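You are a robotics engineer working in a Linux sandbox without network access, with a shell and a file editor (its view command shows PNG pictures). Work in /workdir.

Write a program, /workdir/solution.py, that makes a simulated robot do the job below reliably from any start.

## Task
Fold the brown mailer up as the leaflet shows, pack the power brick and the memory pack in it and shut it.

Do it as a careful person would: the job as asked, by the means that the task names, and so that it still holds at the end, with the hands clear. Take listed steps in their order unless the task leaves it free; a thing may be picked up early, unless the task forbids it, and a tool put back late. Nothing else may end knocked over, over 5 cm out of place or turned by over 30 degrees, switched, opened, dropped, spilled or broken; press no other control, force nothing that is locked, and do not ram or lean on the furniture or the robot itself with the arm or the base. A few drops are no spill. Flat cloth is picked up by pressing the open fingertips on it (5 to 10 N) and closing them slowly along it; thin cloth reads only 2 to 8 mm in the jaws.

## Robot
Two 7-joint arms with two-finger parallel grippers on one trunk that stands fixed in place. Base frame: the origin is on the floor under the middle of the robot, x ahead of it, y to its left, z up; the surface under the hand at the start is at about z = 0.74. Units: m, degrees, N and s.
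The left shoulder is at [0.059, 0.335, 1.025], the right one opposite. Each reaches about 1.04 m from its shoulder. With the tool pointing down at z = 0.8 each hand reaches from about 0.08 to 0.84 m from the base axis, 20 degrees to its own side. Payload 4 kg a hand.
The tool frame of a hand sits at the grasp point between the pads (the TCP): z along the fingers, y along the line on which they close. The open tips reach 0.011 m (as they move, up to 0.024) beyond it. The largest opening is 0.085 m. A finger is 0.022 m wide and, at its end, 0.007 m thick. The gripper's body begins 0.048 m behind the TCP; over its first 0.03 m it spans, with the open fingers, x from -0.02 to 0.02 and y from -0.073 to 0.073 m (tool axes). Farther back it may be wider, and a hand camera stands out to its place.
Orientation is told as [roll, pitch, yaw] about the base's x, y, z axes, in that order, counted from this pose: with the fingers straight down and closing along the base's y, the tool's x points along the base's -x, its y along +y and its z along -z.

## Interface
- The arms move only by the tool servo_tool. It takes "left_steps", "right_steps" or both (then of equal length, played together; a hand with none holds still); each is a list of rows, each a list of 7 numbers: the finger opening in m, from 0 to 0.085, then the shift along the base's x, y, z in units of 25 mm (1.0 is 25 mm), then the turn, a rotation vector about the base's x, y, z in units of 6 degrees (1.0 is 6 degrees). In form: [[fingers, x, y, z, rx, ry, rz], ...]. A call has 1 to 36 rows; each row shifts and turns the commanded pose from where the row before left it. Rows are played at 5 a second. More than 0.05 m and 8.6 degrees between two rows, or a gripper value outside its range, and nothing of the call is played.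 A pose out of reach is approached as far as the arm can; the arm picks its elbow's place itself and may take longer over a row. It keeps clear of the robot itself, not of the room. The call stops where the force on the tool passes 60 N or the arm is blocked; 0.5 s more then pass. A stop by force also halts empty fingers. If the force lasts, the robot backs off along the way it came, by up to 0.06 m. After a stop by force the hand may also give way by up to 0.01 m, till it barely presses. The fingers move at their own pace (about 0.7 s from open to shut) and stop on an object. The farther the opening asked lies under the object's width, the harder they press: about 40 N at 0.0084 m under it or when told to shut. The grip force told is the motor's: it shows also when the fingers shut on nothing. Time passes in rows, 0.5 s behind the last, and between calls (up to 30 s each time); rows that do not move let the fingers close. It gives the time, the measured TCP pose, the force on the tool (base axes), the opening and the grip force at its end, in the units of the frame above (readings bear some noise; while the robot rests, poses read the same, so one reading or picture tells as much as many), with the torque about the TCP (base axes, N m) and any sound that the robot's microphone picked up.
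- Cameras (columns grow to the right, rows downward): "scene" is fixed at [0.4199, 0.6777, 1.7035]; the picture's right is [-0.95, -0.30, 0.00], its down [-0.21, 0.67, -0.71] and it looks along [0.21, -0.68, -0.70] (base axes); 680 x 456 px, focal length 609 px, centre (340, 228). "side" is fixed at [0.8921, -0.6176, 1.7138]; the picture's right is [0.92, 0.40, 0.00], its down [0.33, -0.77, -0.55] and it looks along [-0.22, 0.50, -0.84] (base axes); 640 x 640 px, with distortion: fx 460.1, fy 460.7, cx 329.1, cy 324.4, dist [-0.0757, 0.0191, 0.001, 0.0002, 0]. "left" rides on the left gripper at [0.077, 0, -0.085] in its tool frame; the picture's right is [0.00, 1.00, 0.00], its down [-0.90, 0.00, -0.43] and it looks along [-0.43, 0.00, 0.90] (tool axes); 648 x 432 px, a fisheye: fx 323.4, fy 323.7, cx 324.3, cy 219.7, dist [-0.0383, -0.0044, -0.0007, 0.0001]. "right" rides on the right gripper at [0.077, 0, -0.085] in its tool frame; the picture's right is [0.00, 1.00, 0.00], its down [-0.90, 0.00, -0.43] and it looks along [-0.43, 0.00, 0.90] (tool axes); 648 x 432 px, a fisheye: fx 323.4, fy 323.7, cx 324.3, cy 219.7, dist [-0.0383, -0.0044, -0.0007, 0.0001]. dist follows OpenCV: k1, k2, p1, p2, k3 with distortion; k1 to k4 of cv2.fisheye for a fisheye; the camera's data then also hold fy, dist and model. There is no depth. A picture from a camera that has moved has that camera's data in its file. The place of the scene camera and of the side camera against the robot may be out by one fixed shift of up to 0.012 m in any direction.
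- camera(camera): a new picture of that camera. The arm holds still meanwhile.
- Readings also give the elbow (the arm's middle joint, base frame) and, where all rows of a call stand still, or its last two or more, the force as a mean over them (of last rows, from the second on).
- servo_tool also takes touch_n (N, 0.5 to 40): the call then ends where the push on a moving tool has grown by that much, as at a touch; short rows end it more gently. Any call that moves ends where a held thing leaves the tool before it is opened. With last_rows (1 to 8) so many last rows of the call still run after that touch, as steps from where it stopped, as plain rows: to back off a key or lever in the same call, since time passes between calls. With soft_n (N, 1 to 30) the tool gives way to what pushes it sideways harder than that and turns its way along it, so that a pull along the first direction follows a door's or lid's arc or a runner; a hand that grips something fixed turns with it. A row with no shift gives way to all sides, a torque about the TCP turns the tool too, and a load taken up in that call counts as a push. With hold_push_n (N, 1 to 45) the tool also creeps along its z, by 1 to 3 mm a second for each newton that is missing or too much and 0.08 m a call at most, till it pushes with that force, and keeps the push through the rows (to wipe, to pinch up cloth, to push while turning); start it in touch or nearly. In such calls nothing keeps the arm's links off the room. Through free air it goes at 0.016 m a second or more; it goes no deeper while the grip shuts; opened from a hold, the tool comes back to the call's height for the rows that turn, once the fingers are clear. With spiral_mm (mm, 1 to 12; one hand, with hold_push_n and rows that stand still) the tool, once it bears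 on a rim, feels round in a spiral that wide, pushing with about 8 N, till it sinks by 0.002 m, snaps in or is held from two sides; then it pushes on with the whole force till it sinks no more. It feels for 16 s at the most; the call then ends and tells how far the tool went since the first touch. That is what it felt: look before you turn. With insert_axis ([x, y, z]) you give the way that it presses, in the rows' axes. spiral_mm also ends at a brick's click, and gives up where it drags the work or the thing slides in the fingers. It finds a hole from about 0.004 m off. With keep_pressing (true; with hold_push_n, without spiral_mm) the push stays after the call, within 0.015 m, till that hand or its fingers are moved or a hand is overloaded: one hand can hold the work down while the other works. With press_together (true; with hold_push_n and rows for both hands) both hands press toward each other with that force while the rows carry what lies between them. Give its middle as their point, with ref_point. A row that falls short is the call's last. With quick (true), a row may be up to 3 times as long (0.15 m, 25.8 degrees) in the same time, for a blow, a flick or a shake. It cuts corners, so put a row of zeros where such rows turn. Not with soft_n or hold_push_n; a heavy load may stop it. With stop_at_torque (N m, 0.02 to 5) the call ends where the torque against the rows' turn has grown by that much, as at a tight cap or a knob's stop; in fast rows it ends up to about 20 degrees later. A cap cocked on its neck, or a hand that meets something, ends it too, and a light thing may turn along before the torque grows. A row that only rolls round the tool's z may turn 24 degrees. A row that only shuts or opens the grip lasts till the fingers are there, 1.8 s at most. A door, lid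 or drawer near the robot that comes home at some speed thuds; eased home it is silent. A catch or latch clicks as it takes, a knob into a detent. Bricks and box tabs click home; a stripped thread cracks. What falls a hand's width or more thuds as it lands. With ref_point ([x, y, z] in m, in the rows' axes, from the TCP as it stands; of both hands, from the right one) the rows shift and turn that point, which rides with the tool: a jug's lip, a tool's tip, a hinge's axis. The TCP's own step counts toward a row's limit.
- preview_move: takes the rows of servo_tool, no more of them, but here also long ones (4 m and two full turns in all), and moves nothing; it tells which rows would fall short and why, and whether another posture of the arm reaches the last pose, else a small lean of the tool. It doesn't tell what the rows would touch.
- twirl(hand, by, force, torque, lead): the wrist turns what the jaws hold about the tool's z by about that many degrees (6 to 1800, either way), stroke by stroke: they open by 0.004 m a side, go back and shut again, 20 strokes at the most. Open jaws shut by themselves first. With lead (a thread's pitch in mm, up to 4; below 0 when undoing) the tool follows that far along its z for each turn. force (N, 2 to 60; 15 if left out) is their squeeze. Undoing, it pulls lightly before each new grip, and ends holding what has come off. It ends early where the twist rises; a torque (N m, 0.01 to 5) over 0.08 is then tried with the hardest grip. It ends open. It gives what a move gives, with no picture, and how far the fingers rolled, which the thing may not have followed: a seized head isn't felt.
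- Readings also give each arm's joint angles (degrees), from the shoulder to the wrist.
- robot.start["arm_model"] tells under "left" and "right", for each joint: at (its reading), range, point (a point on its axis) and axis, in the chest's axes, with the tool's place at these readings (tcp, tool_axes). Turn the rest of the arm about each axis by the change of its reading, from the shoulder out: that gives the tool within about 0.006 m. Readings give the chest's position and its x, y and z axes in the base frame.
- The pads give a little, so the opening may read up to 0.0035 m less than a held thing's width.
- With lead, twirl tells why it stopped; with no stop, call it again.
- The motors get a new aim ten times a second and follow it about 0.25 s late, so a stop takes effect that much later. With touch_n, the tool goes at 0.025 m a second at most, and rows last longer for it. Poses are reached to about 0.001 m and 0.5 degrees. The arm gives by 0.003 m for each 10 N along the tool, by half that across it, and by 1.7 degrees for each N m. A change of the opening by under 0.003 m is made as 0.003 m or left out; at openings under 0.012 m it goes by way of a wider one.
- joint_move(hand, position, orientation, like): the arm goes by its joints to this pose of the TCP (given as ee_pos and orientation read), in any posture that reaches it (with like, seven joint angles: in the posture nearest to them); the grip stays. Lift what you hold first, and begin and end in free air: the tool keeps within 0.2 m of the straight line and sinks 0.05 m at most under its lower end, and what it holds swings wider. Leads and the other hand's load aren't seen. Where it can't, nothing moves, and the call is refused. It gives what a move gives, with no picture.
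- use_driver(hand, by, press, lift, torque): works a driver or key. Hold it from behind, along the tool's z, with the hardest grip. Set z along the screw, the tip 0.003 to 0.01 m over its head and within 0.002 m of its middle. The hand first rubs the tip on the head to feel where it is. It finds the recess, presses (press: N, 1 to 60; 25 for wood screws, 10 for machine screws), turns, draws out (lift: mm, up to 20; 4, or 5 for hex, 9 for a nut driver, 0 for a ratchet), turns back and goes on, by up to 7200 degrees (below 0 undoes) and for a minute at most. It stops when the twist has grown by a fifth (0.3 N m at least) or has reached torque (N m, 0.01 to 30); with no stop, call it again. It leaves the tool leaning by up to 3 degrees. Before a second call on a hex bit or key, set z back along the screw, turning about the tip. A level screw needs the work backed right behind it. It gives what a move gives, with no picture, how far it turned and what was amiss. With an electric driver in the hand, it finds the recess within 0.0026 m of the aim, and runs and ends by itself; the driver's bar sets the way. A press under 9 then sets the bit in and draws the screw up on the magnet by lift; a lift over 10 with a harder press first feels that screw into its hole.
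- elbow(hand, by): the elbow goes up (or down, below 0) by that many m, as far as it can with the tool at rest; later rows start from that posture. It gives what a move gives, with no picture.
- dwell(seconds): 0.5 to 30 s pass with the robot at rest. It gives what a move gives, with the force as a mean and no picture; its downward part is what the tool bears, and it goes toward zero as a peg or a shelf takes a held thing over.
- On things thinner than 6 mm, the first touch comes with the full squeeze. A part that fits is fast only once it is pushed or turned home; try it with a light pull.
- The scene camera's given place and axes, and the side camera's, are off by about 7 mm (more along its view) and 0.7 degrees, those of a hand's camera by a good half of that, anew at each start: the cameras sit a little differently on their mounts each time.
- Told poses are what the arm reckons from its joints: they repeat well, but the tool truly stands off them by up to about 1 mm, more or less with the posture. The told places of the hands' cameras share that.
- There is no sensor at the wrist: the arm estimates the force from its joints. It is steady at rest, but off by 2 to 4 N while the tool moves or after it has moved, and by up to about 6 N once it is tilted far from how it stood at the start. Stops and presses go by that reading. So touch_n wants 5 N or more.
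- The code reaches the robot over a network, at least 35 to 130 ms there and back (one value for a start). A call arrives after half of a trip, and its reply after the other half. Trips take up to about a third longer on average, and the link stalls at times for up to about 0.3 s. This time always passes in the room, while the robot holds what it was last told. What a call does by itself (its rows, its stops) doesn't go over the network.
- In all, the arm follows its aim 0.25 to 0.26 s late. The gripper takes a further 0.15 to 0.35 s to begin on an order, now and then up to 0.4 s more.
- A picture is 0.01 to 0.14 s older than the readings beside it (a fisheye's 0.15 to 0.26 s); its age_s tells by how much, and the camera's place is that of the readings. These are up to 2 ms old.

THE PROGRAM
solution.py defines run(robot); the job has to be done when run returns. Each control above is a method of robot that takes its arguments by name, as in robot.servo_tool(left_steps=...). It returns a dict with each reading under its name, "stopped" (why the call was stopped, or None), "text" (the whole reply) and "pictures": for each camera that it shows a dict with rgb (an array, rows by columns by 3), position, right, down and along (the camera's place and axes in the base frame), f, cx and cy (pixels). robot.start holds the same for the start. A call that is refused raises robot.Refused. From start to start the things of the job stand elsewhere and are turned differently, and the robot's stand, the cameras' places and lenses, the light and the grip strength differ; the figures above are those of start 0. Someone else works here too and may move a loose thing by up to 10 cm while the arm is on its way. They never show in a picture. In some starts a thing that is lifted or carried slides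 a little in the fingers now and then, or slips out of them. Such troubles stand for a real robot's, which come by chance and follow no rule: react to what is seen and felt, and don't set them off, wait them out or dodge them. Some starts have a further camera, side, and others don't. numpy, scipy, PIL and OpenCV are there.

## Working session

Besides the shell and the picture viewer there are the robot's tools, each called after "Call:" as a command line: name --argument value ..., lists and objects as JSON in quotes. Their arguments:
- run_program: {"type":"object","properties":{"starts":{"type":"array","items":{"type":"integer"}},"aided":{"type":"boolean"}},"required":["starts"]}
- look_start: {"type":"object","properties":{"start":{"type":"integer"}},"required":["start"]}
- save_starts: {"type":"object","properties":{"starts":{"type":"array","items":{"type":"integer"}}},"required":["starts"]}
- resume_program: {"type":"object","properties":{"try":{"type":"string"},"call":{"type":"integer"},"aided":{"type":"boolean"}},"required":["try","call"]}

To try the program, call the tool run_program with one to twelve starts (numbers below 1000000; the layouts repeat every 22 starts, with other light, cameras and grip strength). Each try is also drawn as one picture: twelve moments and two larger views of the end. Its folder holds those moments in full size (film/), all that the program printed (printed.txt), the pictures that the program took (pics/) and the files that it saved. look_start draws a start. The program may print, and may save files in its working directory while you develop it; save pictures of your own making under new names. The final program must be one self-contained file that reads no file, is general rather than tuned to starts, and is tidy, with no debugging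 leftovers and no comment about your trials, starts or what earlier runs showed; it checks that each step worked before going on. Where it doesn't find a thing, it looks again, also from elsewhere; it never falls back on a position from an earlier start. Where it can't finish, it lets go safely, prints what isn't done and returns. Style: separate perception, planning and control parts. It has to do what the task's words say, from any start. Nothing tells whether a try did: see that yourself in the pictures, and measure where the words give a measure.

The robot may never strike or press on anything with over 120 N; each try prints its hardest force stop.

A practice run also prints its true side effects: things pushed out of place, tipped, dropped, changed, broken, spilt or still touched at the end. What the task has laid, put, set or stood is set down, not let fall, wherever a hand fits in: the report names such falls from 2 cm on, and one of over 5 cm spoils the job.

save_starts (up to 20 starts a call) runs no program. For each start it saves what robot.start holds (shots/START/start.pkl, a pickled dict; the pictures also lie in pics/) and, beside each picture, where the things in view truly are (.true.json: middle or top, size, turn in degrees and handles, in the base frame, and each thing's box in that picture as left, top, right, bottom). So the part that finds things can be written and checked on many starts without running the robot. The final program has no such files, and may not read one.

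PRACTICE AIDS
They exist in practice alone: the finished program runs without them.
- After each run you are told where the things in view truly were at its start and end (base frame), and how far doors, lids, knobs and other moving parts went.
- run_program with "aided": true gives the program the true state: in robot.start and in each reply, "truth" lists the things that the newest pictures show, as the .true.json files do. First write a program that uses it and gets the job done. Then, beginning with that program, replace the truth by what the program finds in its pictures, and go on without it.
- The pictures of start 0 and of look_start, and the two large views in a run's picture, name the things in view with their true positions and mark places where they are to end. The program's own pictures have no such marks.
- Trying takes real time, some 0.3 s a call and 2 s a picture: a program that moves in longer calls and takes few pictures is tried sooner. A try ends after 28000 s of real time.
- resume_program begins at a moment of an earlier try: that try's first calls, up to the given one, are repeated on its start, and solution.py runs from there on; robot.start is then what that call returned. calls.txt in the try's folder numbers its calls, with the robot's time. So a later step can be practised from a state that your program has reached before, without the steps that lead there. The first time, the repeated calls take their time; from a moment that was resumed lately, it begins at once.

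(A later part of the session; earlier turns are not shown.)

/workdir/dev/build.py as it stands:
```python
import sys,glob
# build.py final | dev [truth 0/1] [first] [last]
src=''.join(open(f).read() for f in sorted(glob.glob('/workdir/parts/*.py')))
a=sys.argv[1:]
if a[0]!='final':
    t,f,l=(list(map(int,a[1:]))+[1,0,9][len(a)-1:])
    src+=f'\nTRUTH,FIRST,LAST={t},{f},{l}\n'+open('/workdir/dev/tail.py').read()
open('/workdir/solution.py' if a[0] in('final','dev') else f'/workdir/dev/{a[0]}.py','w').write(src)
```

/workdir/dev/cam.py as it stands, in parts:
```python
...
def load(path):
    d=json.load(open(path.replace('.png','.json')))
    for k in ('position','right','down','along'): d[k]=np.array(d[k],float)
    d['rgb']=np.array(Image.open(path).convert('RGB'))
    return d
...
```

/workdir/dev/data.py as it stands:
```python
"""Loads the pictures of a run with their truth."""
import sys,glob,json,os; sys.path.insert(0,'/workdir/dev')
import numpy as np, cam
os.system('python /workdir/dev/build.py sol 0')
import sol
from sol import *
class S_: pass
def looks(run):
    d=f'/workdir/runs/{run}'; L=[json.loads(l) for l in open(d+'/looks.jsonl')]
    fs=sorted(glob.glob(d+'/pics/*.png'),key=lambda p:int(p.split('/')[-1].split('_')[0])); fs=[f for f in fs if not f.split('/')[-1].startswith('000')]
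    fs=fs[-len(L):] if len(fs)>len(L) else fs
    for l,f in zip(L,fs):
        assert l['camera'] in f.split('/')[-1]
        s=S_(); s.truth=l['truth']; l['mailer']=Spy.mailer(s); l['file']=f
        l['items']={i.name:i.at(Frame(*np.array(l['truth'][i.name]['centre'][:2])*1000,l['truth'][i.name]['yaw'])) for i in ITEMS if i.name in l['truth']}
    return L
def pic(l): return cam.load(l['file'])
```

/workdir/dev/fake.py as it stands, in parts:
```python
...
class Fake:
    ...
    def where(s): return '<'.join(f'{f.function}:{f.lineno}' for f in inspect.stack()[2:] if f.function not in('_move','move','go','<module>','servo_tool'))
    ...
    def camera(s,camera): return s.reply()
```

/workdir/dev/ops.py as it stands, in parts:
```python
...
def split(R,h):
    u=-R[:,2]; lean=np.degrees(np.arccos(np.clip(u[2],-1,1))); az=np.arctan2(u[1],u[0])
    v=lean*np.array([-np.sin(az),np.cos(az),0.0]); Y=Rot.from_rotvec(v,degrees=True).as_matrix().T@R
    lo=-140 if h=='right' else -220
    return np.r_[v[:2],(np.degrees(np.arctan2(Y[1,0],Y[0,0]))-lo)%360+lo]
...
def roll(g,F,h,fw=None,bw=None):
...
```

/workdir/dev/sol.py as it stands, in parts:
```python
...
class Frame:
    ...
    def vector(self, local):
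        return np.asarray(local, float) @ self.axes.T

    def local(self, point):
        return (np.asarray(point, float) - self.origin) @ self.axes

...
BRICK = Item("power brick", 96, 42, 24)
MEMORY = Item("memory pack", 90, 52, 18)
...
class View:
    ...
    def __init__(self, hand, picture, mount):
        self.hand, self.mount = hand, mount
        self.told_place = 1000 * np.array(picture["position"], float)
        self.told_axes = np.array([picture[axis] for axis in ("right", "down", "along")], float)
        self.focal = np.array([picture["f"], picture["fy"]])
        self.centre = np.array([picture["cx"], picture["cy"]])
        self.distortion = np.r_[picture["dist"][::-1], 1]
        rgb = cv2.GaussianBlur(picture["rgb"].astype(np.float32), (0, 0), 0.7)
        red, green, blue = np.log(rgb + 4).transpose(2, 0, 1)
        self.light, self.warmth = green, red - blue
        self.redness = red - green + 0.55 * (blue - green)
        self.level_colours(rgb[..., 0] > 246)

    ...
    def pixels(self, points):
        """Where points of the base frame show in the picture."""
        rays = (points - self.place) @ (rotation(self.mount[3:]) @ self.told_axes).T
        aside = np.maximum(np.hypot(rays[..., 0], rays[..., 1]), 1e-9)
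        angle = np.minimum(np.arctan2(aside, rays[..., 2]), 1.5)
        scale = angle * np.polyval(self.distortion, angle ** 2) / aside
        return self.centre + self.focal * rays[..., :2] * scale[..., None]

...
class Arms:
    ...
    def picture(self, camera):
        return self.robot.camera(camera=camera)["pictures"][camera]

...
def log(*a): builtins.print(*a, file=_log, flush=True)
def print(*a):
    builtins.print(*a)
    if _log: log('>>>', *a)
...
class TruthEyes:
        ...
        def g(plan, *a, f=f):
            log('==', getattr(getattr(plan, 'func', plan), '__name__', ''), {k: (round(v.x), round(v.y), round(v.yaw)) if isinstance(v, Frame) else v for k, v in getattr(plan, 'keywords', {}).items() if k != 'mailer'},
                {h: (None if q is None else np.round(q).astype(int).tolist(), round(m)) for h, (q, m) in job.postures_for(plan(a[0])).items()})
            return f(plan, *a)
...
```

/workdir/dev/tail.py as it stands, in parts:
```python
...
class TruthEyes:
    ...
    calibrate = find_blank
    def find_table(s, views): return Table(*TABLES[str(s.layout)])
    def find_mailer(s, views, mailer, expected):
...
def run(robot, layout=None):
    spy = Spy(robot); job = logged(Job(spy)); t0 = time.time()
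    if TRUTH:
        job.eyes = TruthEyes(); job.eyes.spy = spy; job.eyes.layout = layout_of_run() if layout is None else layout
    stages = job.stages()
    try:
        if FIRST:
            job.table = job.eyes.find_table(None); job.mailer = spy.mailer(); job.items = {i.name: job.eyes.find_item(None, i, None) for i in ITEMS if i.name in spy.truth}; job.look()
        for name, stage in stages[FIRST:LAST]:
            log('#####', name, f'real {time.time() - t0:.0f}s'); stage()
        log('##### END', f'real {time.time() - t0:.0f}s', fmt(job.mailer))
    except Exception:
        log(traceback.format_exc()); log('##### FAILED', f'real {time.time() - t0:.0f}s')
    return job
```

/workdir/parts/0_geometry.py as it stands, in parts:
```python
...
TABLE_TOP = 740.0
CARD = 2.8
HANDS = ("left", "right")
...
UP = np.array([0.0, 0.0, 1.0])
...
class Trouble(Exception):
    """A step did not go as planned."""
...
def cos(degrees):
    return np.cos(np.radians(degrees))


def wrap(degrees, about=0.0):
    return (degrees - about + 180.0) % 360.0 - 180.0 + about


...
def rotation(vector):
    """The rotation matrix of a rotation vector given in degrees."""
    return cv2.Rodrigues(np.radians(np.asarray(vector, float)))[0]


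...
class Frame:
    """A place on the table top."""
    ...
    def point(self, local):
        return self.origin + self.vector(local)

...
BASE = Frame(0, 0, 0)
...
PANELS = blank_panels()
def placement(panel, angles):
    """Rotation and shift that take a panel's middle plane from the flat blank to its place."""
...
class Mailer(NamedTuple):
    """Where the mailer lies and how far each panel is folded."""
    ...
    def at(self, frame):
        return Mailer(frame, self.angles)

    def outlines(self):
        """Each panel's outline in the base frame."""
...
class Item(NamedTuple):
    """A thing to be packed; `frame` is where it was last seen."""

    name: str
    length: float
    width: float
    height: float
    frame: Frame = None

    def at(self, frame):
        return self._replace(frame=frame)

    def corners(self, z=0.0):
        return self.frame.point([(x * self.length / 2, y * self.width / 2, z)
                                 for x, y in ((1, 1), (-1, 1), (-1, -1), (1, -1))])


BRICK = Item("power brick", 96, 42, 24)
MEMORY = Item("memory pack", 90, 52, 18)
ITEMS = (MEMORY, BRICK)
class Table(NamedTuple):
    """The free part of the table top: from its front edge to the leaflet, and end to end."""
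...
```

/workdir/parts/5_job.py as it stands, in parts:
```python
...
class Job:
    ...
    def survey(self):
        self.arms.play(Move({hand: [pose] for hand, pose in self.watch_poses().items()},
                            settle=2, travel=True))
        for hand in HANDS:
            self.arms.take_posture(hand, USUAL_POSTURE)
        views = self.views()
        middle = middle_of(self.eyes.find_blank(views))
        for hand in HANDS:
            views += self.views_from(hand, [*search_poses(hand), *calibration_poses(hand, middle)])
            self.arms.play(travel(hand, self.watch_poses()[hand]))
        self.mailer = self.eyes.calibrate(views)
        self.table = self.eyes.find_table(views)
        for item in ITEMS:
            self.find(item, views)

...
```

View /workdir/view/a.png

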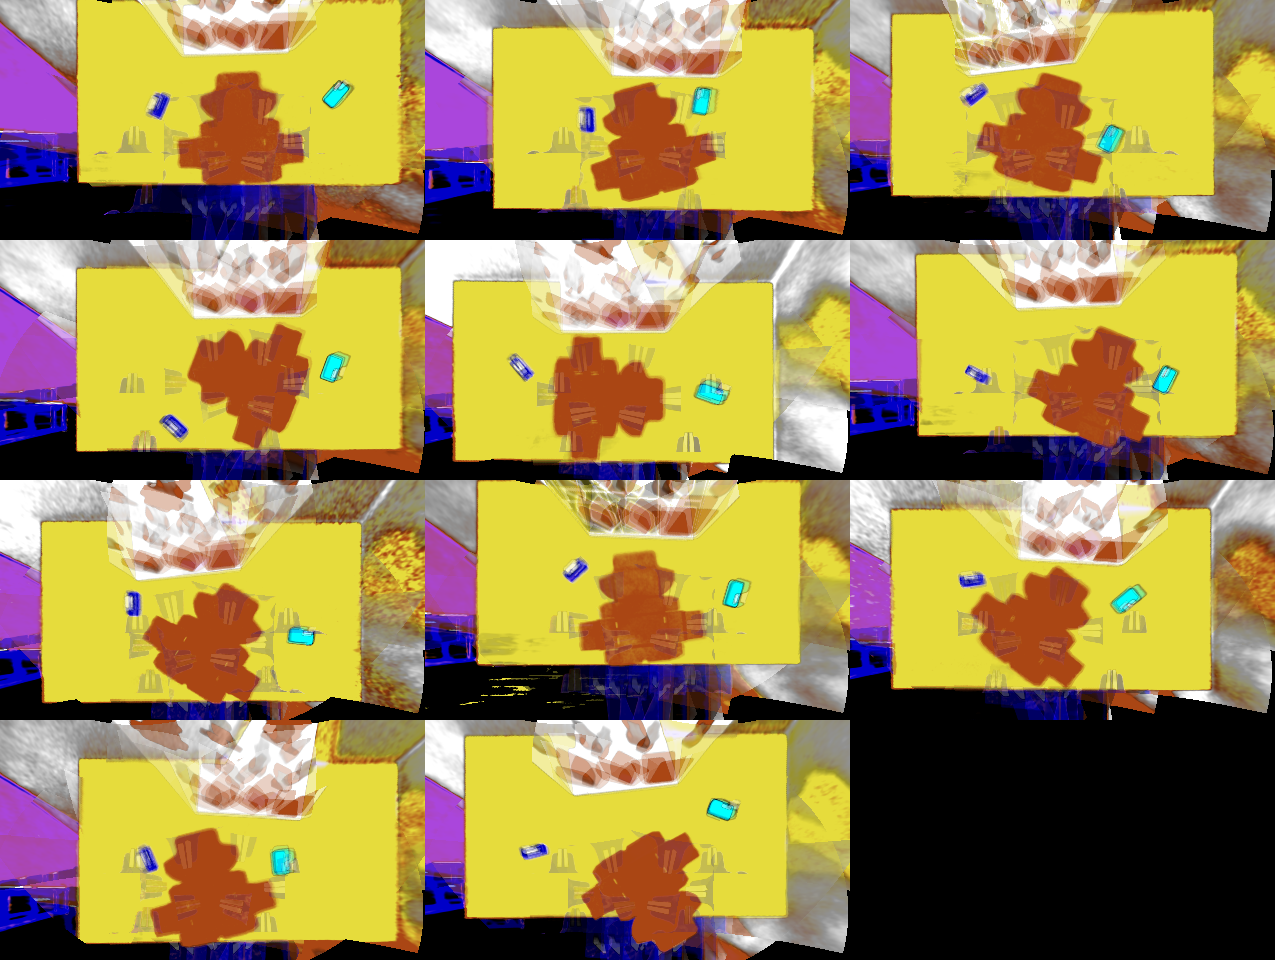

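```bash
cd /workdir; cat > parts/1_perception.py <<'E'


# ======================================================================================
# Perception: pictures
# ======================================================================================

def ramp(values, zero, one):
    return np.clip((values - zero) / (one - zero), 0, 1)


def blurred(image, width=1.5):
    return cv2.GaussianBlur(image.astype(np.float32), (0, 0), width)


def unit(vectors):
    return vectors / np.maximum(np.linalg.norm(vectors, axis=-1, keepdims=True), 1e-9)


def mean_of_known(layers):
    known = np.isfinite(layers)
    return np.where(known, layers, 0).sum(0) / np.maximum(known.sum(0), 1)


class Grid:
    """Square cells on the table top; rows run along x."""

    def __init__(self, cell, x=(240, 1160), y=(-840, 840)):
        self.cell, self.corner = cell, np.array([x[0], y[0]], float)
        plane = np.mgrid[x[0]:x[1]:cell, y[0]:y[1]:cell].transpose(1, 2, 0)
        self.points = np.dstack([plane, np.full(plane.shape[:2], TABLE_TOP)])

    def drawn(self, outlines):
        """A mask of the cells that the outlines cover."""
        mask = np.zeros(self.points.shape[:2], np.uint8)
        for outline in outlines:
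            cells = (np.asarray(outline)[:, 1::-1] - self.corner[::-1]) / self.cell
            cv2.fillPoly(mask, [np.rint(16 * cells).astype(np.int32)], 1, shift=4)
        return mask


class View:
    """A hand camera's picture, sorted by colour into table, card, pale, teal and black.

    `mount` is how the camera really sits: a shift and a rotation vector in its own axes.
    """

    def __init__(self, hand, picture, mount):
        self.hand, self.mount = hand, mount
        self.told_place = 1000 * np.array(picture["position"], float)
        self.told_axes = np.array([picture[axis] for axis in ("right", "down", "along")], float)
        self.focal = np.array([picture["f"], picture["fy"]])
        self.centre = np.array([picture["cx"], picture["cy"]])
        self.distortion = np.r_[picture["dist"][::-1], 1]
        rows, columns = np.indices(picture["rgb"].shape[:2])
        self.blind = np.hypot(columns - self.centre[0], rows - self.centre[1]) > self.centre[0] - 10
        self.sort_colours(blurred(picture["rgb"], 0.7))
        self.mask_fingers()

    def sort_colours(self, rgb):
        """Redness is a hue that shadows leave alone; all measures count from the table's."""
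        red, green, blue = np.log(rgb + 4).transpose(2, 0, 1)
        glare = rgb[..., 0] > 246
        measures = np.array([blurred(green), blurred(red - blue),
                             blurred(red - green + 0.55 * (blue - green)), blurred(glare)])
        pixels = self.pixels(Grid(6, (470, 780), (-520, 500)).points)
        light, warmth, redness, glaring = (self.read(image, pixels) for image in measures)
        lit = light > np.nanpercentile(light, 80) - 0.9
        wooden = lit & (warmth > np.percentile(warmth[lit], 70) - 0.15) & (glaring < 0.05)
        table_redness = np.percentile(redness[wooden], 5) + 0.008
        wooden &= redness < table_redness + 0.025
        table = [np.median(light[wooden]), np.median(warmth[wooden]), table_redness]
        light, warmth, redness = measures[:3] - np.reshape(table, (3, 1, 1))
        warm = ramp(warmth, -0.17, -0.11) * ramp(light, -1.7, -1.4)
        self.light = green - table[0]
        self.wood = np.where(glare, ramp(warmth, -0.35, -0.3), warm * ramp(redness, 0.05, 0.02))
        self.card = ~glare * warm * ramp(redness, 0.015, 0.055) * ramp(redness, 0.2, 0.16)
        self.pale = (~glare * ramp(warmth, -0.13, -0.2) * ramp(light, -0.9, -0.7)
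                     * ramp(redness, -0.1, -0.05))
        self.teal = ramp(redness, -0.12, -0.3) * ramp(warmth, -0.4, -0.7) * ramp(light, -2.2, -1.8)
        self.black = ramp(self.light, -0.6, -1.1) * ramp(warmth, -0.05, -0.12) * (1 - self.teal)

    def mask_fingers(self):
        dark = cv2.morphologyEx(np.uint8(self.light < -1.1), cv2.MORPH_CLOSE, np.ones((1, 41)))
        blobs, _ = ndimage.label(dark & ~self.blind)
        fingers = np.isin(blobs, blobs[-1]) & (blobs > 0)
        fingers[:len(fingers) * 3 // 5] = False
        self.blind |= ndimage.binary_dilation(fingers, iterations=5)

    @property
    def place(self):
        return self.told_place + self.mount[:3] @ self.told_axes

    def pixels(self, points):
        """Where points of the base frame show in the picture."""
        rays = (points - self.place) @ (rotation(self.mount[3:]) @ self.told_axes).T
        aside = np.maximum(np.hypot(rays[..., 0], rays[..., 1]), 1e-9)
        angle = np.minimum(np.arctan2(aside, rays[..., 2]), 1.5)
        scale = angle * np.polyval(self.distortion, angle ** 2) / aside
        return self.centre + self.focal * rays[..., :2] * scale[..., None]

    def read(self, image, pixels):
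        """An image's values at these pixels; NaN where the picture does not show the room."""
        return ndimage.map_coordinates(np.where(self.blind, np.nan, image),
                                       [pixels[..., 1], pixels[..., 0]], order=1, cval=np.nan)

    def seen(self, image, points):
        return self.read(image, self.pixels(points))


# ======================================================================================
# Perception: fitting the mailer's edges to pictures
# ======================================================================================

def rim_samples(spacing=5.0):
    """Points along the outline of each flat panel: the panel's number, the place, the way out."""
    samples = []
    for number, panel in enumerate(PANELS.values()):
        corners = panel.outline
        outside = np.sign(cv2.contourArea(corners.astype(np.float32), oriented=True))
        for start, end in zip(corners, np.roll(corners, -1, 0)):
            count, (x, y) = int(np.linalg.norm(end - start) / spacing), unit(end - start)
            samples += [(number, *start + (end - start) * (step + 0.5) / count, 0,
                         outside * y, -outside * x, 0) for step in range(count)]
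    samples = np.array(samples)
    return samples[:, 0].astype(int), samples[:, 1:4], samples[:, 4:]


RIM_OWNERS, RIM_POINTS, RIM_OUTWARD = rim_samples()
BLANK_GRID = Grid(1, (-250, 250), (-135, 315))
PANEL_MASKS = np.array([BLANK_GRID.drawn([panel.outline]) for panel in PANELS.values()], bool)


def placements(mailer):
    """For all panels, the rotations and shifts from the flat blank to the base frame."""
    turns, shifts = zip(*(placement(name, mailer.angles) for name in PANELS))
    return mailer.frame.axes @ turns, mailer.frame.point(shifts)


def rim_of(mailer):
    turns, shifts = placements(mailer)
    return np.einsum("nij,nj->ni", turns[RIM_OWNERS], RIM_POINTS) + shifts[RIM_OWNERS]


def first_hits(mailer, eye, targets):
    """The panel (-1: none) that each ray from the eye meets first, and how far off."""
    turns, shifts = placements(mailer)
    origins, rays = np.einsum("pj,pji->pi", eye - shifts, turns)[:, None], unit(targets - eye) @ turns
    distances = -origins[..., 2] / np.where(np.abs(rays[..., 2]) < 1e-6, 1e-6, rays[..., 2])
    cells = np.rint((origins + distances[..., None] * rays)[..., :2] - BLANK_GRID.corner)
    x, y = np.clip(cells, 0, np.array(PANEL_MASKS.shape[1:]) - 1).astype(int).transpose(2, 0, 1)
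    distances[~PANEL_MASKS[np.arange(len(PANELS))[:, None], x, y] | (distances < 0)] = np.inf
    nearest = distances.min(0)
    return np.where(np.isfinite(nearest), distances.argmin(0), -1), nearest


class Edges(NamedTuple):
    """The rim samples that show in one view."""

    samples: np.ndarray
    offsets: np.ndarray
    pixels: np.ndarray
    normals: np.ndarray
    against_table: np.ndarray


def visible_edges(view, mailer):
    turns, _ = placements(mailer)
    points, faces = rim_of(mailer), turns[RIM_OWNERS, :, 2]
    outward = np.einsum("nij,nj->ni", turns[RIM_OWNERS], RIM_OUTWARD)
    along, rays = np.cross(faces, outward), points - view.place
    across, distances = unit(np.cross(rays, along)), np.linalg.norm(rays, axis=1)
    across *= np.sign(np.sum(across * outward, 1, keepdims=True))
    pixel = across * distances[:, None] / view.focal[0]
    inner, _ = first_hits(mailer, view.place, points - 1.5 * pixel)
    near, depths = first_hits(mailer, view.place, points + 2 * pixel)
    far, _ = first_hits(mailer, view.place, points + 6 * pixel)
    against_table = (near < 0) & (far < 0)
    bent = np.abs(np.sum(turns[near, :, 2] * faces, 1)) < cos(35)
    against_card = (near >= 0) & (near == far) & (depths > distances + np.where(bent, -8, 10))
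    shown = np.flatnonzero((inner == RIM_OWNERS) & (against_table | against_card))
    offsets = CARD / 2 * faces * np.sign(np.sum(faces * across, 1, keepdims=True))
    pixels = view.pixels(points + offsets)
    tangents = unit(view.pixels(points + offsets + along) - pixels)
    normals = view.pixels(points + offsets + across) - pixels
    normals = unit(normals - tangents * np.sum(normals * tangents, 1, keepdims=True))
    return Edges(shown, offsets[shown], pixels[shown], normals[shown], against_table[shown])


def edge_strengths(view, edges, reach):
    """How well an edge shows, from 0 to 1, at each whole pixel up to `reach` beside its place."""
    steps = np.arange(-reach - 2, reach + 3)[:, None, None]
    tangents = edges.normals[:, ::-1] * [1, -1]
    pixels = edges.pixels + steps * edges.normals + np.reshape([-1.2, 1.2], (2, 1, 1, 1)) * tangents
    card, light = (view.read(image, pixels).mean(0) for image in (view.card, view.light))
    outline = card[:-4] - card[4:]
    shading = np.abs(light[1:-3] - light[3:-1])
    shading = np.minimum(card[:-4], card[4:]) * shading / (shading + 0.06)
    return np.where(edges.against_table, outline, shading).T


def edge_matches(view, edges, reach):
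    """How far beside its place each edge is found, and the weight that the find deserves."""
    strengths = np.nan_to_num(edge_strengths(view, edges, reach), nan=-1.0)
    steps = np.arange(-reach, reach + 1)
    best = np.argmax(strengths * np.exp(-0.5 * (steps / reach) ** 2), 1)
    peak = strengths[np.arange(len(best)), best]
    close = np.abs(steps - steps[best, None]) <= 2
    masses = close * np.maximum(strengths - 0.5 * peak[:, None], 0) + 1e-9
    weights = ramp(peak, 0.3, 0.7) * ~(close & (strengths == -1)).any(1)
    return masses @ steps / masses.sum(1), weights * np.where(edges.against_table, 1, 0.5)


def fit(views, build, spreads, reaches):
    """The changes from the first guess that lay the mailer's edges on those in the pictures.

    `build(changes)` gives the mailer and may adjust the views; `spreads` are the changes'
    likely sizes.  One more unknown takes up an outline that shows too wide or too narrow.
    """
    spreads = np.r_[spreads, 0.7]
    changes = np.zeros(len(spreads))
    for reach in reaches:
        mailer = build(changes[:-1])
        edges = [visible_edges(view, mailer) for view in views]
        found, weights = np.hstack([edge_matches(*pair, reach) for pair in zip(views, edges)])

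        def displacements(trial):
            rim = rim_of(build(trial[:-1]))
            return np.concatenate([
                np.sum((view.pixels(rim[shown.samples] + shown.offsets) - shown.pixels)
                       * shown.normals, 1) + trial[-1] * shown.against_table
                for view, shown in zip(views, edges)])

        present = displacements(changes)
        slopes = np.array([displacements(changes + nudge) - present
                           for nudge in 0.01 * np.eye(len(changes))]).T / 0.01
        step = np.zeros(len(changes))
        for tolerance in np.geomspace(reach, max(0.7, reach / 6), 6):
            misfit = found - present - slopes @ step
            weighted = slopes.T * weights / (1 + (misfit / tolerance) ** 2) ** 2 / 2
            step = np.linalg.solve(weighted @ slopes + np.diag(spreads ** -2.0),
                                   weighted @ (found - present) - changes / spreads ** 2)
        changes += step
    return build(changes[:-1])


def shifted(mailer, changes):
    frame = mailer.frame
    return mailer.at(Frame(*np.array([frame.x, frame.y, frame.yaw]) + changes))


def best_match(evidence, grid, outlines_at, yaws, rim):
    """Where a shape lies on a map that is positive on it and negative round it.

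    Gives the frame and the score, which is 1 for a perfect match.
    """
    reach = np.linalg.norm(np.vstack(outlines_at(BASE))[:, :2], axis=1).max() + rim
    size = grid.cell * np.ceil(reach / grid.cell)
    stencil = Grid(grid.cell, (-size, size + 0.1), (-size, size + 0.1))
    best = (-np.inf, None)
    for yaw in yaws:
        inside = stencil.drawn(outlines_at(Frame(0, 0, yaw)))
        around = (ndimage.distance_transform_edt(1 - inside) * grid.cell <= rim) & (inside == 0)
        kernel = np.float32(inside) - around
        scores = cv2.filter2D(np.float32(evidence), -1, kernel / np.abs(kernel).sum(),
                              borderType=cv2.BORDER_CONSTANT)
        cell = np.unravel_index(np.argmax(scores), scores.shape)
        best = max(best, (scores[cell], Frame(*grid.points[cell][:2], yaw)), key=lambda pair: pair[0])
    return best[1], best[0]


# ======================================================================================
# Perception: what is where
# ======================================================================================

def falls_at(profile, places, start, level):
    """The place where a profile, followed on from `start`, first falls under `level`."""
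    first = np.argmin(np.abs(places - start))
    under = np.flatnonzero(profile[first:] < level)
    if len(under) == 0 or under[0] == 0:
        raise Trouble("the table's edges are not to be seen")
    pair = [first + under[0], first + under[0] - 1]
    return np.interp(level, profile[pair], places[pair])


class Eyes:
    def __init__(self):
        self.mounts = {hand: np.zeros(6) for hand in HANDS}

    def view(self, hand, picture):
        return View(hand, picture, self.mounts[hand])

    def find_blank(self, views):
        grid = Grid(6, (150, 1000), (-700, 700))
        evidence = mean_of_known([view.seen(view.card - view.wood, grid.points) for view in views])
        frame, score = best_match(evidence, grid, lambda at: list(Mailer(at, {}).outlines().values()),
                                  range(-180, 180, 4), 25)
        if score < 0.4:
            return None
        return fit(views, partial(shifted, Mailer(frame, {})), (30, 30, 10), (14, 8, 5))

    def calibrate(self, views, blank):
        """Learn from views of the flat blank how the cameras sit; tell where the blank lies."""
        def build(changes):
            for hand, mount in zip(HANDS, changes[3:].reshape(2, 6)):
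                self.mounts[hand][:] = mount
            return shifted(blank, changes[:3])

        return fit(views, build, np.r_[30, 30, 10, np.tile(np.repeat([3, 0.4], 3), 2)], (12, 7, 4, 4))

    def find_table(self, views):
        grid = Grid(3)
        x, y = grid.points[:, 0, 0], grid.points[0, :, 1]
        wood, card, pale = (np.array([view.seen(getattr(view, colour), grid.points) for view in views])
                            for colour in ("wood", "card", "pale"))
        bare = np.where(mean_of_known(card) > 0.3, np.nan, wood)
        over = np.array([view.place[0] > 470 for view in views])
        rows = mean_of_known(bare[over][:, :, np.abs(y) < 480].transpose(0, 2, 1).reshape(-1, len(x)))
        front = falls_at(rows[::-1], x[::-1], 560, 0.45)
        columns = mean_of_known(bare[:, (x > front + 30) & (x < front + 420)].reshape(-1, len(y)))
        leaflet = ndimage.binary_opening(mean_of_known(pale) > 0.5, np.ones((2, 30)))
        rows = leaflet[:, np.abs(y) < 400].any(1) & (x > front + 350)
        return Table(front, x[np.argmax(rows)] if rows.any() else front + 480,
                     falls_at(columns[::-1], y[::-1], -450, 0.7), falls_at(columns, y, 400, 0.5))

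    def find_item(self, views, item, mailer):
        """The item where it lies, on its broad side or on its narrow one; None if not seen."""
        def footprint(grid, height):
            layers = []
            for view in views:
                colour = getattr(view, item.colour)
                mark = np.minimum(*(view.seen(colour, grid.points + z * UP) for z in (2, height - 1)))
                plain = np.maximum(*(view.seen(view.wood + view.card, grid.points + z * UP)
                                     for z in (2, height - 1)))
                layers.append(np.where(hidden_by(mailer, view, grid), np.nan, mark - plain))
            return mean_of_known(layers)

        def match(shape, grid, yaws):
            return best_match(footprint(grid, shape.height), grid,
                              lambda at: [shape.at(at).corners()], yaws, 12)

        frame, _ = match(item, Grid(5, (280, 1100), (-720, 720)), range(0, 180, 15))
        grid = Grid(1.5, (frame.x - 85, frame.x + 85), (frame.y - 85, frame.y + 85))
        shapes = [item, item._replace(width=item.height, height=item.width)]
        matches = [match(shape, grid, np.arange(-14, 15, 2) + frame.yaw) for shape in shapes]
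        best = int(matches[1][1] > matches[0][1] + 0.05)
        frame, score = matches[best]
        self.score = [m[1] for m in matches]
        if score < 0.4:
            return None
        yaw = frame.yaw if item.frame is None else wrap(2 * frame.yaw, 2 * item.frame.yaw) / 2
        return shapes[best].at(Frame(frame.x, frame.y, yaw))


def hidden_by(mailer, view, grid):
    """The cells that raised panels hide from the camera."""
    shadows = []
    for outline in mailer.outlines().values():
        heights = outline[:, 2:] - TABLE_TOP
        if heights.max() > 12:
            eye_height = view.place[2] - TABLE_TOP
            stretch = eye_height / np.maximum(eye_height - heights, 30)
            shadows.append(view.place + (outline - view.place) * stretch)
    return grid.drawn(shadows) > 0
E
python - <<'E'
p='/workdir/parts/0_geometry.py'; s=open(p).read()
s=s.replace("    name: str\n    length: float","    name: str\n    colour: str\n    length: float").replace('"power brick", 96','"power brick", "black", 96').replace('"memory pack", 90','"memory pack", "teal", 90')
open(p,'w').write(s)
E
cat > dev/t_survey.py <<'E'
import sys; sys.path.insert(0,'/workdir/dev')
from data import *
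from builtins import print
import time
tabs=json.load(open('/workdir/dev/tables.json'))
for run in sys.argv[1:]:
    L=looks(run)[:10]; E=Eyes(); t0=time.time(); V=[E.view(l['camera'],pic(l)) for l in L]; t1=time.time()
    T=np.mean([[l['mailer'].frame.x,l['mailer'].frame.y,l['mailer'].frame.yaw] for l in L[2:]],0); err=lambda m:np.round([m.frame.x-T[0],m.frame.y-T[1],wrap(m.frame.yaw-T[2])],1)
    b=E.find_blank(V[:2]); t2=time.time(); c=E.calibrate(V,b); t3=time.time(); tab=E.find_table(V); t4=time.time()
    o=f"{run} {err(b)} {err(c)} L{err(fit(V[:1],partial(shifted,c),(30,30,10),(6,4)))} R{err(fit(V[1:2],partial(shifted,c),(30,30,10),(6,4)))} tab{np.round(tab).astype(int)}"
    for i in ITEMS:
        f=E.find_item(V,i,c); g=L[-1]['items'][i.name].frame
        o+=f" {np.round([f.frame.x-g.x,f.frame.y-g.y,wrap(2*(f.frame.yaw-g.yaw))/2]).astype(int) if f else None}{np.round(E.score,2)}"
    print(o,np.round(np.diff([t0,t1,t2,t3,t4,time.time()]),1))
    tabs[str(int(run.split('start')[1])%22)]=[float(x) for x in tab]
json.dump(tabs,open('/workdir/dev/tables.json','w'))
E
python dev/t_survey.py $(for k in $(seq 0 10); do echo 050_start$k; done)
```

```text
050_start0 [1.1 0.9 0.2] [-1.3 -0.5  0. ] L[-1.4 -0.3 -0. ] R[-1.4 -1.3  0.1] tab[ 461  975 -758  532] [-2 -2  1][0.72 0.33] None[0.38 0.31] [0.6 0.9 0.9 0.8 1.5]
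050_start1 [-0.5 -0.4 -0.1] [-1.   1.3 -0.2] L[-1.1  1.3 -0.1] R[-1.4  0.4 -0.1] tab[ 361  888 -702  583] [-2  0  3][0.71 0.34] [ 3  0 -2][0.42 0.34] [0.7 0.7 1.1 0.8 1.7]
050_start2 [ 1.8 -0.4  0.3] [-0.2  0.7 -0.2] L[-0.4  0.2 -0.2] R[-0.6  0.5 -0.2] tab[ 412  906 -598  685] [-1  2  1][0.72 0.38] None[0.31 0.3 ] [0.7 0.9 1.  0.9 1.7]
050_start3 [-0.3 -0.2  0.3] [-0.1 -0.6  0.2] L[-0.1 -0.1  0.3] R[ 0.2 -0.7  0.3] tab[ 361  885 -456  531] [ 2  0 -1][0.74 0.45] [ 0 -2  0][0.56 0.47] [0.6 0.8 1.  0.9 2. ]
050_start4 [-5.9  4.8 -0.4] [-0.1  0.9 -0.4] L[-0.5  1.  -0.5] R[-0.7 -0.  -0.4] tab[ 310  834 -547  733] [-2  1  0][0.7  0.44] [ 2  2 -1][0.46 0.41] [0.7 1.  1.3 1.  1.9]
050_start5 [4.5 3.3 0. ] [ 0.5 -0.2 -0.1] L[-0.2 -0.2 -0.1] R[ 0.6  0.3 -0.1] tab[ 413  924 -699  577] [2 2 2][0.74 0.41] None[0.4  0.39] [0.7 0.8 1.1 0.9 1.6]
050_start6 [-0.6 -4.   0.4] [-1.3 -1.4  0.1] L[-1.4 -1.3  0.1] R[-1.4 -1.9 -0. ] tab[ 310  807 -599  679] [-2 -2  0][0.74 0.46] [ 0 -3  0][0.41 0.34] [0.6 0.9 1.  0.9 1.7]
050_start7 [-0.  -3.2 -0.2] [-0.9 -0.1  0. ] L[-1.1  0.1 -0. ] R[-1.5 -0.6  0.2] tab[ 459  963 -656  631] [ 0  0 -1][0.72 0.43] None[0.3  0.32] [0.6 0.9 1.  0.8 1.6]
050_start8 [-3.9  6.7  0. ] [-0.6  0.3 -0.2] L[-0.7 -0.  -0.3] R[-0.9  0.2 -0.2] tab[ 361  864 -597  685] [-2  2  1][0.7  0.38] [2 1 2][0.45 0.49] [0.6 0.9 1.2 1.  1.7]
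050_start9 [-6.  -0.5  0.2] [ 0.  -0.5  0.1] L[-0.3 -0.7  0.1] R[-0.2 -0.4  0.1] tab[ 313  810 -753  530] [0 1 1][0.73 0.42] None[0.39 0.35] [0.6 0.8 1.1 0.9 1.7]
050_start10 [2.2 0.9 0.4] [-0.7 -0.6  0.1] L[-0.7 -0.1  0.1] R[ 0.2 -1.4  0. ] tab[ 410  903 -601  682] [0 0 2][0.65 0.39] None[0.31 0.33] [0.6 1.  1.3 1.  2. ]
```

```bash
cd /workdir; python - <<'E'
import sys; sys.path.insert(0,'/workdir/dev')
from data import *
from builtins import print
rows=[]
for k in (2,7,10):
    L=looks(f'050_start{k}'); E=Eyes(); g=L[-1]['items']['memory pack'].frame; row=[]
    for j in (1,6):
        p=pic(L[j]); v=E.view(L[j]['camera'],p); u,w=v.pixels(g.origin).astype(int)
        cut=lambda im:cv2.resize(cv2.getRectSubPix(im.astype(np.float32),(100,100),(float(u),float(w))),(200,200))
        row+=[cut(p['rgb']),255*cut(np.dstack([v.wood+v.card,v.teal,v.pale])),255*cut(np.dstack([v.blind]*3))]
    rows.append(np.hstack(row))
cv2.imwrite('view/a.png',np.clip(np.vstack(rows),0,255).astype(np.uint8)[...,::-1])
E
```

```text
(no output)
```

View /workdir/view/a.png

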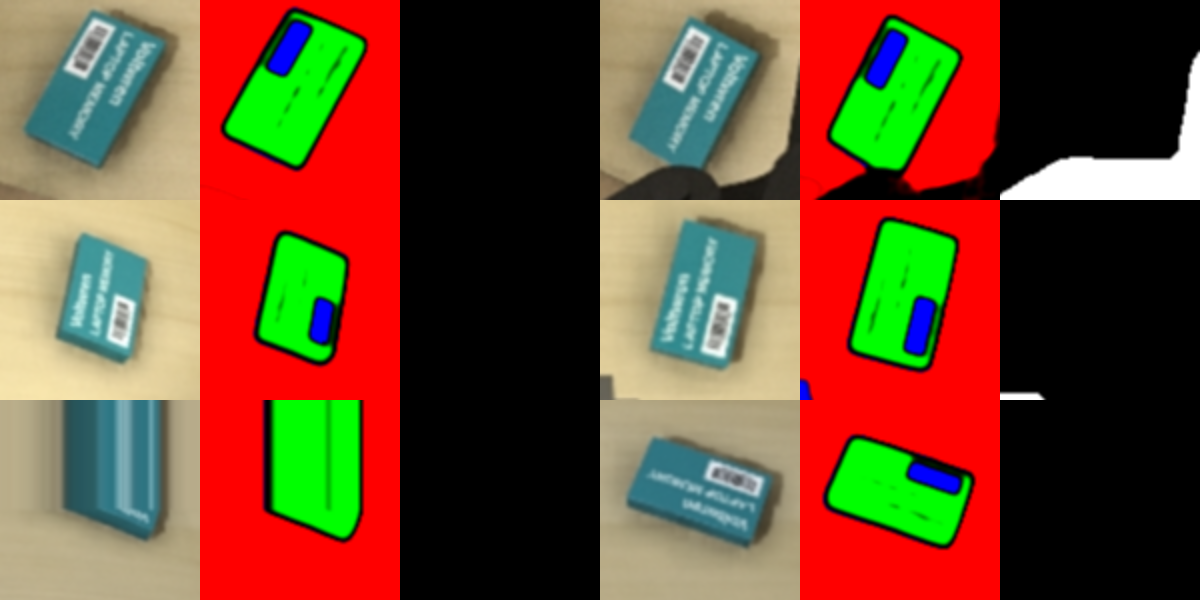

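```bash
cd /workdir; python - <<'E'
p='/workdir/parts/1_perception.py'; s=open(p).read()
s=s.replace('''def mean_of_known(layers):
    known = np.isfinite(layers)
    return np.where(known, layers, 0).sum(0) / np.maximum(known.sum(0), 1)
''','''def mean_of_known(layers, weights=1.0):
    weights = np.isfinite(layers) * weights
    return (np.nan_to_num(layers) * weights).sum(0) / np.maximum(weights.sum(0), 1e-9)
''')
a=s.index('        def footprint(grid, height):'); b=s.index('        def match(shape, grid, yaws):')
s=s[:a]+'''        def marked(view):
            plain = np.minimum(view.wood + view.card, 1)
            colour = cv2.morphologyEx(getattr(view, item.colour), cv2.MORPH_OPEN, np.ones((3, 3)))
            return (1 - plain) * cv2.dilate(colour, np.ones((17, 17))) - plain

        def footprint(grid, height):
            """An item shows both over and on each cell that it covers."""
            layers = [np.where(hidden_by(mailer, view, grid), np.nan,
                               np.minimum(*(view.seen(mark, grid.points + z * UP) for z in (1, height))))
                      for view, mark in zip(views, marks)]
            distances = [np.linalg.norm(grid.points - view.place, axis=2) for view in views]
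            return mean_of_known(layers, (400 / np.array(distances)) ** 6)

'''+s[b:]
s=s.replace("        frame, _ = match(item, Grid(5,","        marks = [marked(view) for view in views]\n        frame, _ = match(item, Grid(5,")
s=s.replace('''        wood, card, pale = (np.array([view.seen(getattr(view, colour), grid.points) for view in views])
                            for colour in ("wood", "card", "pale"))
        bare = np.where(mean_of_known(card) > 0.3, np.nan, wood)
''','''        wood, card, teal, pale = (
            np.array([view.seen(getattr(view, colour), grid.points) for view in views])
            for colour in ("wood", "card", "teal", "pale"))
        covered = (mean_of_known(card) > 0.3) & (np.abs(y) < 480) | (mean_of_known(teal) > 0.2)
        bare = np.where(ndimage.binary_dilation(covered, iterations=4), np.nan, wood)
''')
s=s.replace("y[::-1], -450, 0.7)","y[::-1], -480, 0.7)")
open(p,'w').write(s)
E
python dev/t_survey.py $(for k in $(seq 0 10); do echo 050_start$k; done)
python - <<'E'
import sys; sys.path.insert(0,'/workdir/dev')
from data import *
from builtins import print
acc={}
for k in range(11):
    L=looks(f'050_start{k}'); E=Eyes(); V=[E.view(l['camera'],pic(l)) for l in L]
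    c=E.calibrate(V,L[-1]['mailer'])
    T=np.mean([[l['mailer'].frame.x,l['mailer'].frame.y,l['mailer'].frame.yaw] for l in L[2:]],0)
    print(np.round(Frame(*T).local(c.frame.origin)[:2],1),np.round(E.mounts['left'],1),np.round(E.mounts['right'],1))
    for v in V:
        e=visible_edges(v,c); d,w=edge_matches(v,e,5); P=rim_of(c)[e.samples]; out=c.frame.vector(RIM_OUTWARD[e.samples])
        sc=np.sum((v.pixels(P+out)-v.pixels(P))*e.normals,1)
        for s,dd,ww,q in zip(e.samples,d,w,sc):
            if ww>0.8 and q>0.6:
                x,y=RIM_POINTS[s,:2]; n=RIM_OUTWARD[s]; acc.setdefault((list(PANELS)[RIM_OWNERS[s]].split(' ',1)[-1],round(n[0]*np.sign(x),1),round(n[1],1)),[]).append(dd/q)
for k,v in sorted(acc.items()): print(k,len(v),round(np.median(v),1),round(np.std(v),1))
E
```

```text
050_start0 [1.1 0.9 0.2] [-1.3 -0.5  0. ] L[-1.4 -0.3 -0. ] R[-1.4 -1.3  0.1] tab[ 472  975 -753  529] [-2 -2  1][0.86 0.44] [-2  0 -6][0.62 0.52] [0.7 0.9 1.1 1.4 1.2]
050_start1 [-0.5 -0.4 -0.1] [-1.   1.3 -0.2] L[-1.1  1.3 -0.1] R[-1.4  0.4 -0.1] tab[ 370  888 -700  583] [-2  0  3][0.88 0.39] [-2  0  6][0.64 0.52] [0.6 0.9 1.  1.2 1.2]
050_start2 [ 1.8 -0.4  0.3] [-0.2  0.7 -0.2] L[-0.4  0.2 -0.2] R[-0.6  0.5 -0.2] tab[ 412  906 -597  683] [-1  2  1][0.9  0.36] [0 2 2][0.57 0.58] [0.7 0.9 1.3 1.2 1.3]
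050_start3 [-0.3 -0.2  0.3] [-0.1 -0.6  0.2] L[-0.1 -0.1  0.3] R[ 0.2 -0.7  0.3] tab[ 373  885 -752  530] [2 0 1][0.87 0.47] [1 0 0][0.8  0.65] [0.7 1.  1.2 1.2 1.2]
050_start4 [-5.9  4.8 -0.4] [-0.1  0.9 -0.4] L[-0.5  1.  -0.5] R[-0.7 -0.  -0.4] tab[ 310  834 -547  731] [-2  1  0][0.82 0.5 ] [ 2  2 -1][0.69 0.61] [0.8 0.9 1.1 1.2 1.1]
050_start5 [4.5 3.3 0. ] [ 0.5 -0.2 -0.1] L[-0.2 -0.2 -0.1] R[ 0.6  0.3 -0.1] tab[ 421  924 -698  576] [2 2 2][0.91 0.49] [ 1 -2  0][0.65 0.63] [0.7 1.  1.3 1.2 1.2]
050_start6 [-0.6 -4.   0.4] [-1.3 -1.4  0.1] L[-1.4 -1.3  0.1] R[-1.4 -1.9 -0. ] tab[ 319  807 -598  679] [-2 -2 -4][0.86 0.48] [ 0 -2  6][0.68 0.57] [0.7 0.8 1.  1.2 1.1]
050_start7 [-0.  -3.2 -0.2] [-0.9 -0.1  0. ] L[-1.1  0.1 -0. ] R[-1.5 -0.6  0.2] tab[ 460  963 -656  629] [ 0  0 -1][0.87 0.47] [-2  0 -4][0.55 0.52] [0.6 0.9 1.3 1.4 1.3]
050_start8 [-3.9  6.7  0. ] [-0.6  0.3 -0.2] L[-0.7 -0.  -0.3] R[-0.9  0.2 -0.2] tab[ 361  864 -597  681] [-2  2  1][0.87 0.44] [ 2 -1  4][0.64 0.65] [0.7 1.  1.3 1.4 1.2]
050_start9 [-6.  -0.5  0.2] [ 0.  -0.5  0.1] L[-0.3 -0.7  0.1] R[-0.2 -0.4  0.1] tab[ 322  810 -748  528] [0 0 1][0.89 0.47] [-2 -2  5][0.63 0.57] [0.6 0.9 1.3 1.3 1.3]
050_start10 [2.2 0.9 0.4] [-0.7 -0.6  0.1] L[-0.7 -0.1  0.1] R[ 0.2 -1.4  0. ] tab[ 410  903 -601  683] [0 0 2][0.84 0.51] [ 1 -2  3][0.58 0.62] [0.7 0.8 1.3 1.5 1.3]
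[ 0.4 -1.3] [ 3.8  1.5  4.7  0.5  0.1 -0.2] [-1.9  1.9  3.  -0.1 -0.4 -0.3]
[-1.5 -0.6] [ 0.1  2.8 -2.2 -0.2  0.7 -0.3] [ 0.8  0.1  2.7 -0.2  0.1  0.1]
[-0.6 -0.4] [-0.7  1.5  0.8 -0.   0.2 -0.1] [-0.5  5.4  8.  -0.   0.1 -0.8]
[ 0.1 -0.6] [ 5.5 -2.7  6.2 -0.2 -0.1 -0. ] [-1.7  1.3  3.6 -0.1 -0.2  0.2]
[ 0.2 -0.9] [ 2.5 -3.9 -2.4 -0.  -0.1  0.1] [ 0.8 -2.8  1.2 -0.3 -0.3 -0.4]
[-0.   0.5] [ 1.9  0.2 -3.7  0.4 -0.  -0.4] [-0.5  2.   1.2  0.3 -0.3 -0. ]
[ 1.9 -0.4] [-0.4 -1.1  1.7  0.1  0.1 -0.6] [-0.7  1.7 -6.6 -0.1  0.1  0.1]
[ 0.  -0.9] [-0.   1.3  9.4 -0.2 -0.   0.1] [ 0.1  1.8 -4.7 -0.1  0.2 -0.1]
[ 0.1 -0.7] [ 3.6 -1.9 -5.2 -0.1 -0.2 -0.2] [ 2.  -0.5  2.6 -0.1 -0.3 -0.2]
[ 0.5 -0.1] [2.9 1.8 5.5 0.1 0.4 0.4] [-1.4 -5.8 -3.3 -0.1 -0.4 -0. ]
[-0.1  0.9] [-0.5  0.4  1.2  0.  -0.2 -0.4] [ 2.1  2.2 -0.5  0.2 -0.  -0. ]
('back ear', np.float64(0.1), np.float64(1.0)) 653 -1.8 1.0
('back ear', np.float64(0.5), np.float64(0.9)) 557 -2.2 1.1
('back ear', np.float64(0.8), np.float64(-0.6)) 17 -1.4 0.6
('back ear', np.float64(1.0), np.float64(0.0)) 810 -1.3 1.2
('flap', np.float64(-0.0), np.float64(1.0)) 621 -0.4 1.0
('flap', np.float64(0.2), np.float64(1.0)) 44 0.2 1.0
('flap', np.float64(0.6), np.float64(0.8)) 50 0.8 1.1
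('flap', np.float64(0.8), np.float64(0.6)) 65 0.8 0.9
('flap', np.float64(1.0), np.float64(-0.0)) 665 -0.1 1.3
('flap', np.float64(1.0), np.float64(0.2)) 80 -0.1 1.0
('front', np.float64(-0.9), np.float64(-0.4)) 110 -1.8 1.2
('front', np.float64(-0.4), np.float64(-0.9)) 110 -1.4 1.0
('front', np.float64(-0.0), np.float64(-1.0)) 1969 -0.4 1.8
('front ear', np.float64(0.1), np.float64(-1.0)) 604 -1.1 1.5
('front ear', np.float64(0.5), np.float64(-0.9)) 360 -1.7 1.8
('front ear', np.float64(0.8), np.float64(0.6)) 6 -1.0 0.7
('front ear', np.float64(1.0), np.float64(-0.0)) 630 -1.1 1.1
('inner', np.float64(0.0), np.float64(-1.0)) 1151 -1.4 1.0
('inner', np.float64(0.0), np.float64(1.0)) 1409 -1.6 1.0
('inner', np.float64(1.0), np.float64(0.0)) 1321 -0.6 1.8
('lid', np.float64(-0.0), np.float64(1.0)) 30 -0.6 1.1
('lid', np.float64(1.0), np.float64(-0.0)) 130 -0.1 1.8
('outer', np.float64(0.0), np.float64(-1.0)) 262 -0.7 1.1
('outer', np.float64(0.0), np.float64(1.0)) 344 -0.9 0.9
('outer', np.float64(1.0), np.float64(0.0)) 6 0.3 1.0
('top', np.float64(0.0), np.float64(-1.0)) 113 -0.4 1.1
('top', np.float64(0.0), np.float64(1.0)) 143 -0.5 0.9
('wing', np.float64(0.3), np.float64(-1.0)) 150 -0.5 1.1
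('wing', np.float64(0.3), np.float64(0.9)) 946 0.7 1.2
('wing', np.float64(0.5), np.float64(-0.8)) 290 -1.2 1.2
('wing', np.float64(0.7), np.float64(-0.7)) 274 -1.6 1.2
('wing', np.float64(0.8), np.float64(-0.6)) 769 -1.1 1.3
('wing', np.float64(1.0), np.float64(-0.0)) 661 -0.6 1.2
```

```bash
cd /workdir; python - <<'E'
p='/workdir/parts/1_perception.py'; s=open(p).read()
s=s.replace("def find_table(self, views):","def find_table(self, views, blank):")
s=s.replace('''        wood, card, teal, pale = (
            np.array([view.seen(getattr(view, colour), grid.points) for view in views])
            for colour in ("wood", "card", "teal", "pale"))
        covered = (mean_of_known(card) > 0.3) & (np.abs(y) < 480) | (mean_of_known(teal) > 0.2)
''','''        wood, teal, pale = (np.array([view.seen(getattr(view, colour), grid.points) for view in views])
                            for colour in ("wood", "teal", "pale"))
        covered = grid.drawn(blank.outlines().values()) | (mean_of_known(teal) > 0.2)
''')
s=s.replace("            return best_match(footprint(grid, shape.height), grid,","            self.map = footprint(grid, shape.height) if shape is item else self.map\n            return best_match(footprint(grid, shape.height), grid,")
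open(p,'w').write(s)
E
sed -i 's/find_table(V)/find_table(V,c)/' dev/t_survey.py; sed -i 's/self.eyes.find_table(views)/self.eyes.find_table(views, self.mailer)/' parts/5_job.py; sed -i 's/def find_table(s, views)/def find_table(s, views, blank)/; s/find_table(None)/find_table(None, None)/' dev/tail.py
python - <<'E'
import sys; sys.path.insert(0,'/workdir/dev')
from data import *
from builtins import print
row=[]
for k in (0,1,2,7):
    L=looks(f'050_start{k}'); E=Eyes(); V=[E.view(l['camera'],pic(l)) for l in L]; c=E.calibrate(V,L[-1]['mailer'])
    f=E.find_item(V,MEMORY,c); row.append(cv2.resize(np.uint8(E.map*127+128),None,fx=2.5,fy=2.5)[:280,:280])
cv2.imwrite('view/a.png',np.hstack(row))
print(L[-1]['truth']['memory pack'])
E
```

```text
{'name': 'memory pack', 'centre': [0.737, -0.381, 0.749], 'size': [0.09, 0.052, 0.018], 'yaw': -16.0, 'tilt': 0, 'foot_top_z': [0.74, 0.758], 'n': 22}
```

View /workdir/view/a.png

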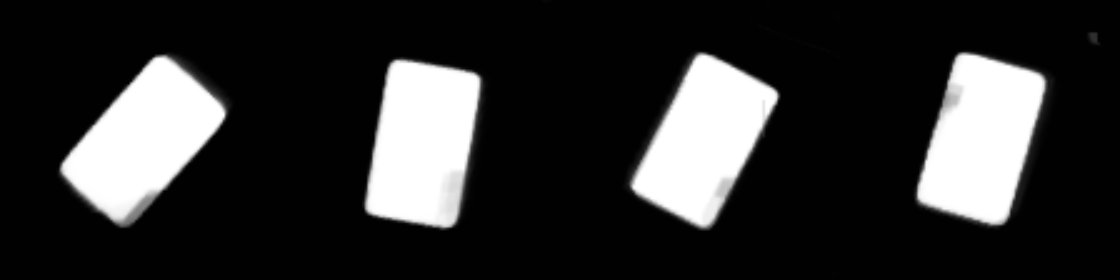

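```bash
cd /workdir; python - <<'E'
import sys; sys.path.insert(0,'/workdir/dev')
from data import *
from builtins import print
rows=[]
for k in (0,2,7):
    L=looks(f'050_start{k}'); E=Eyes(); V=[E.view(l['camera'],pic(l)) for l in L]; c=E.calibrate(V,L[-1]['mailer'])
    f=E.find_item(V,BRICK,c); row=[np.dstack([cv2.resize(np.uint8(E.map*127+128),(200,200))]*3)]
    for j in (0,2,4):
        p=pic(L[j]); v=V[j]; u,w=v.pixels(f.frame.origin).astype(int)
        cut=lambda im:cv2.resize(cv2.getRectSubPix(im.astype(np.float32),(100,100),(float(u),float(w))),(200,200))
        row+=[cut(p['rgb']),255*cut(np.dstack([v.wood+v.card,v.black,v.blind]))]
    rows.append(np.hstack(row))
cv2.imwrite('view/a.png',np.clip(np.vstack(rows),0,255).astype(np.uint8)[...,::-1])
E
```

```text
(no output)
```

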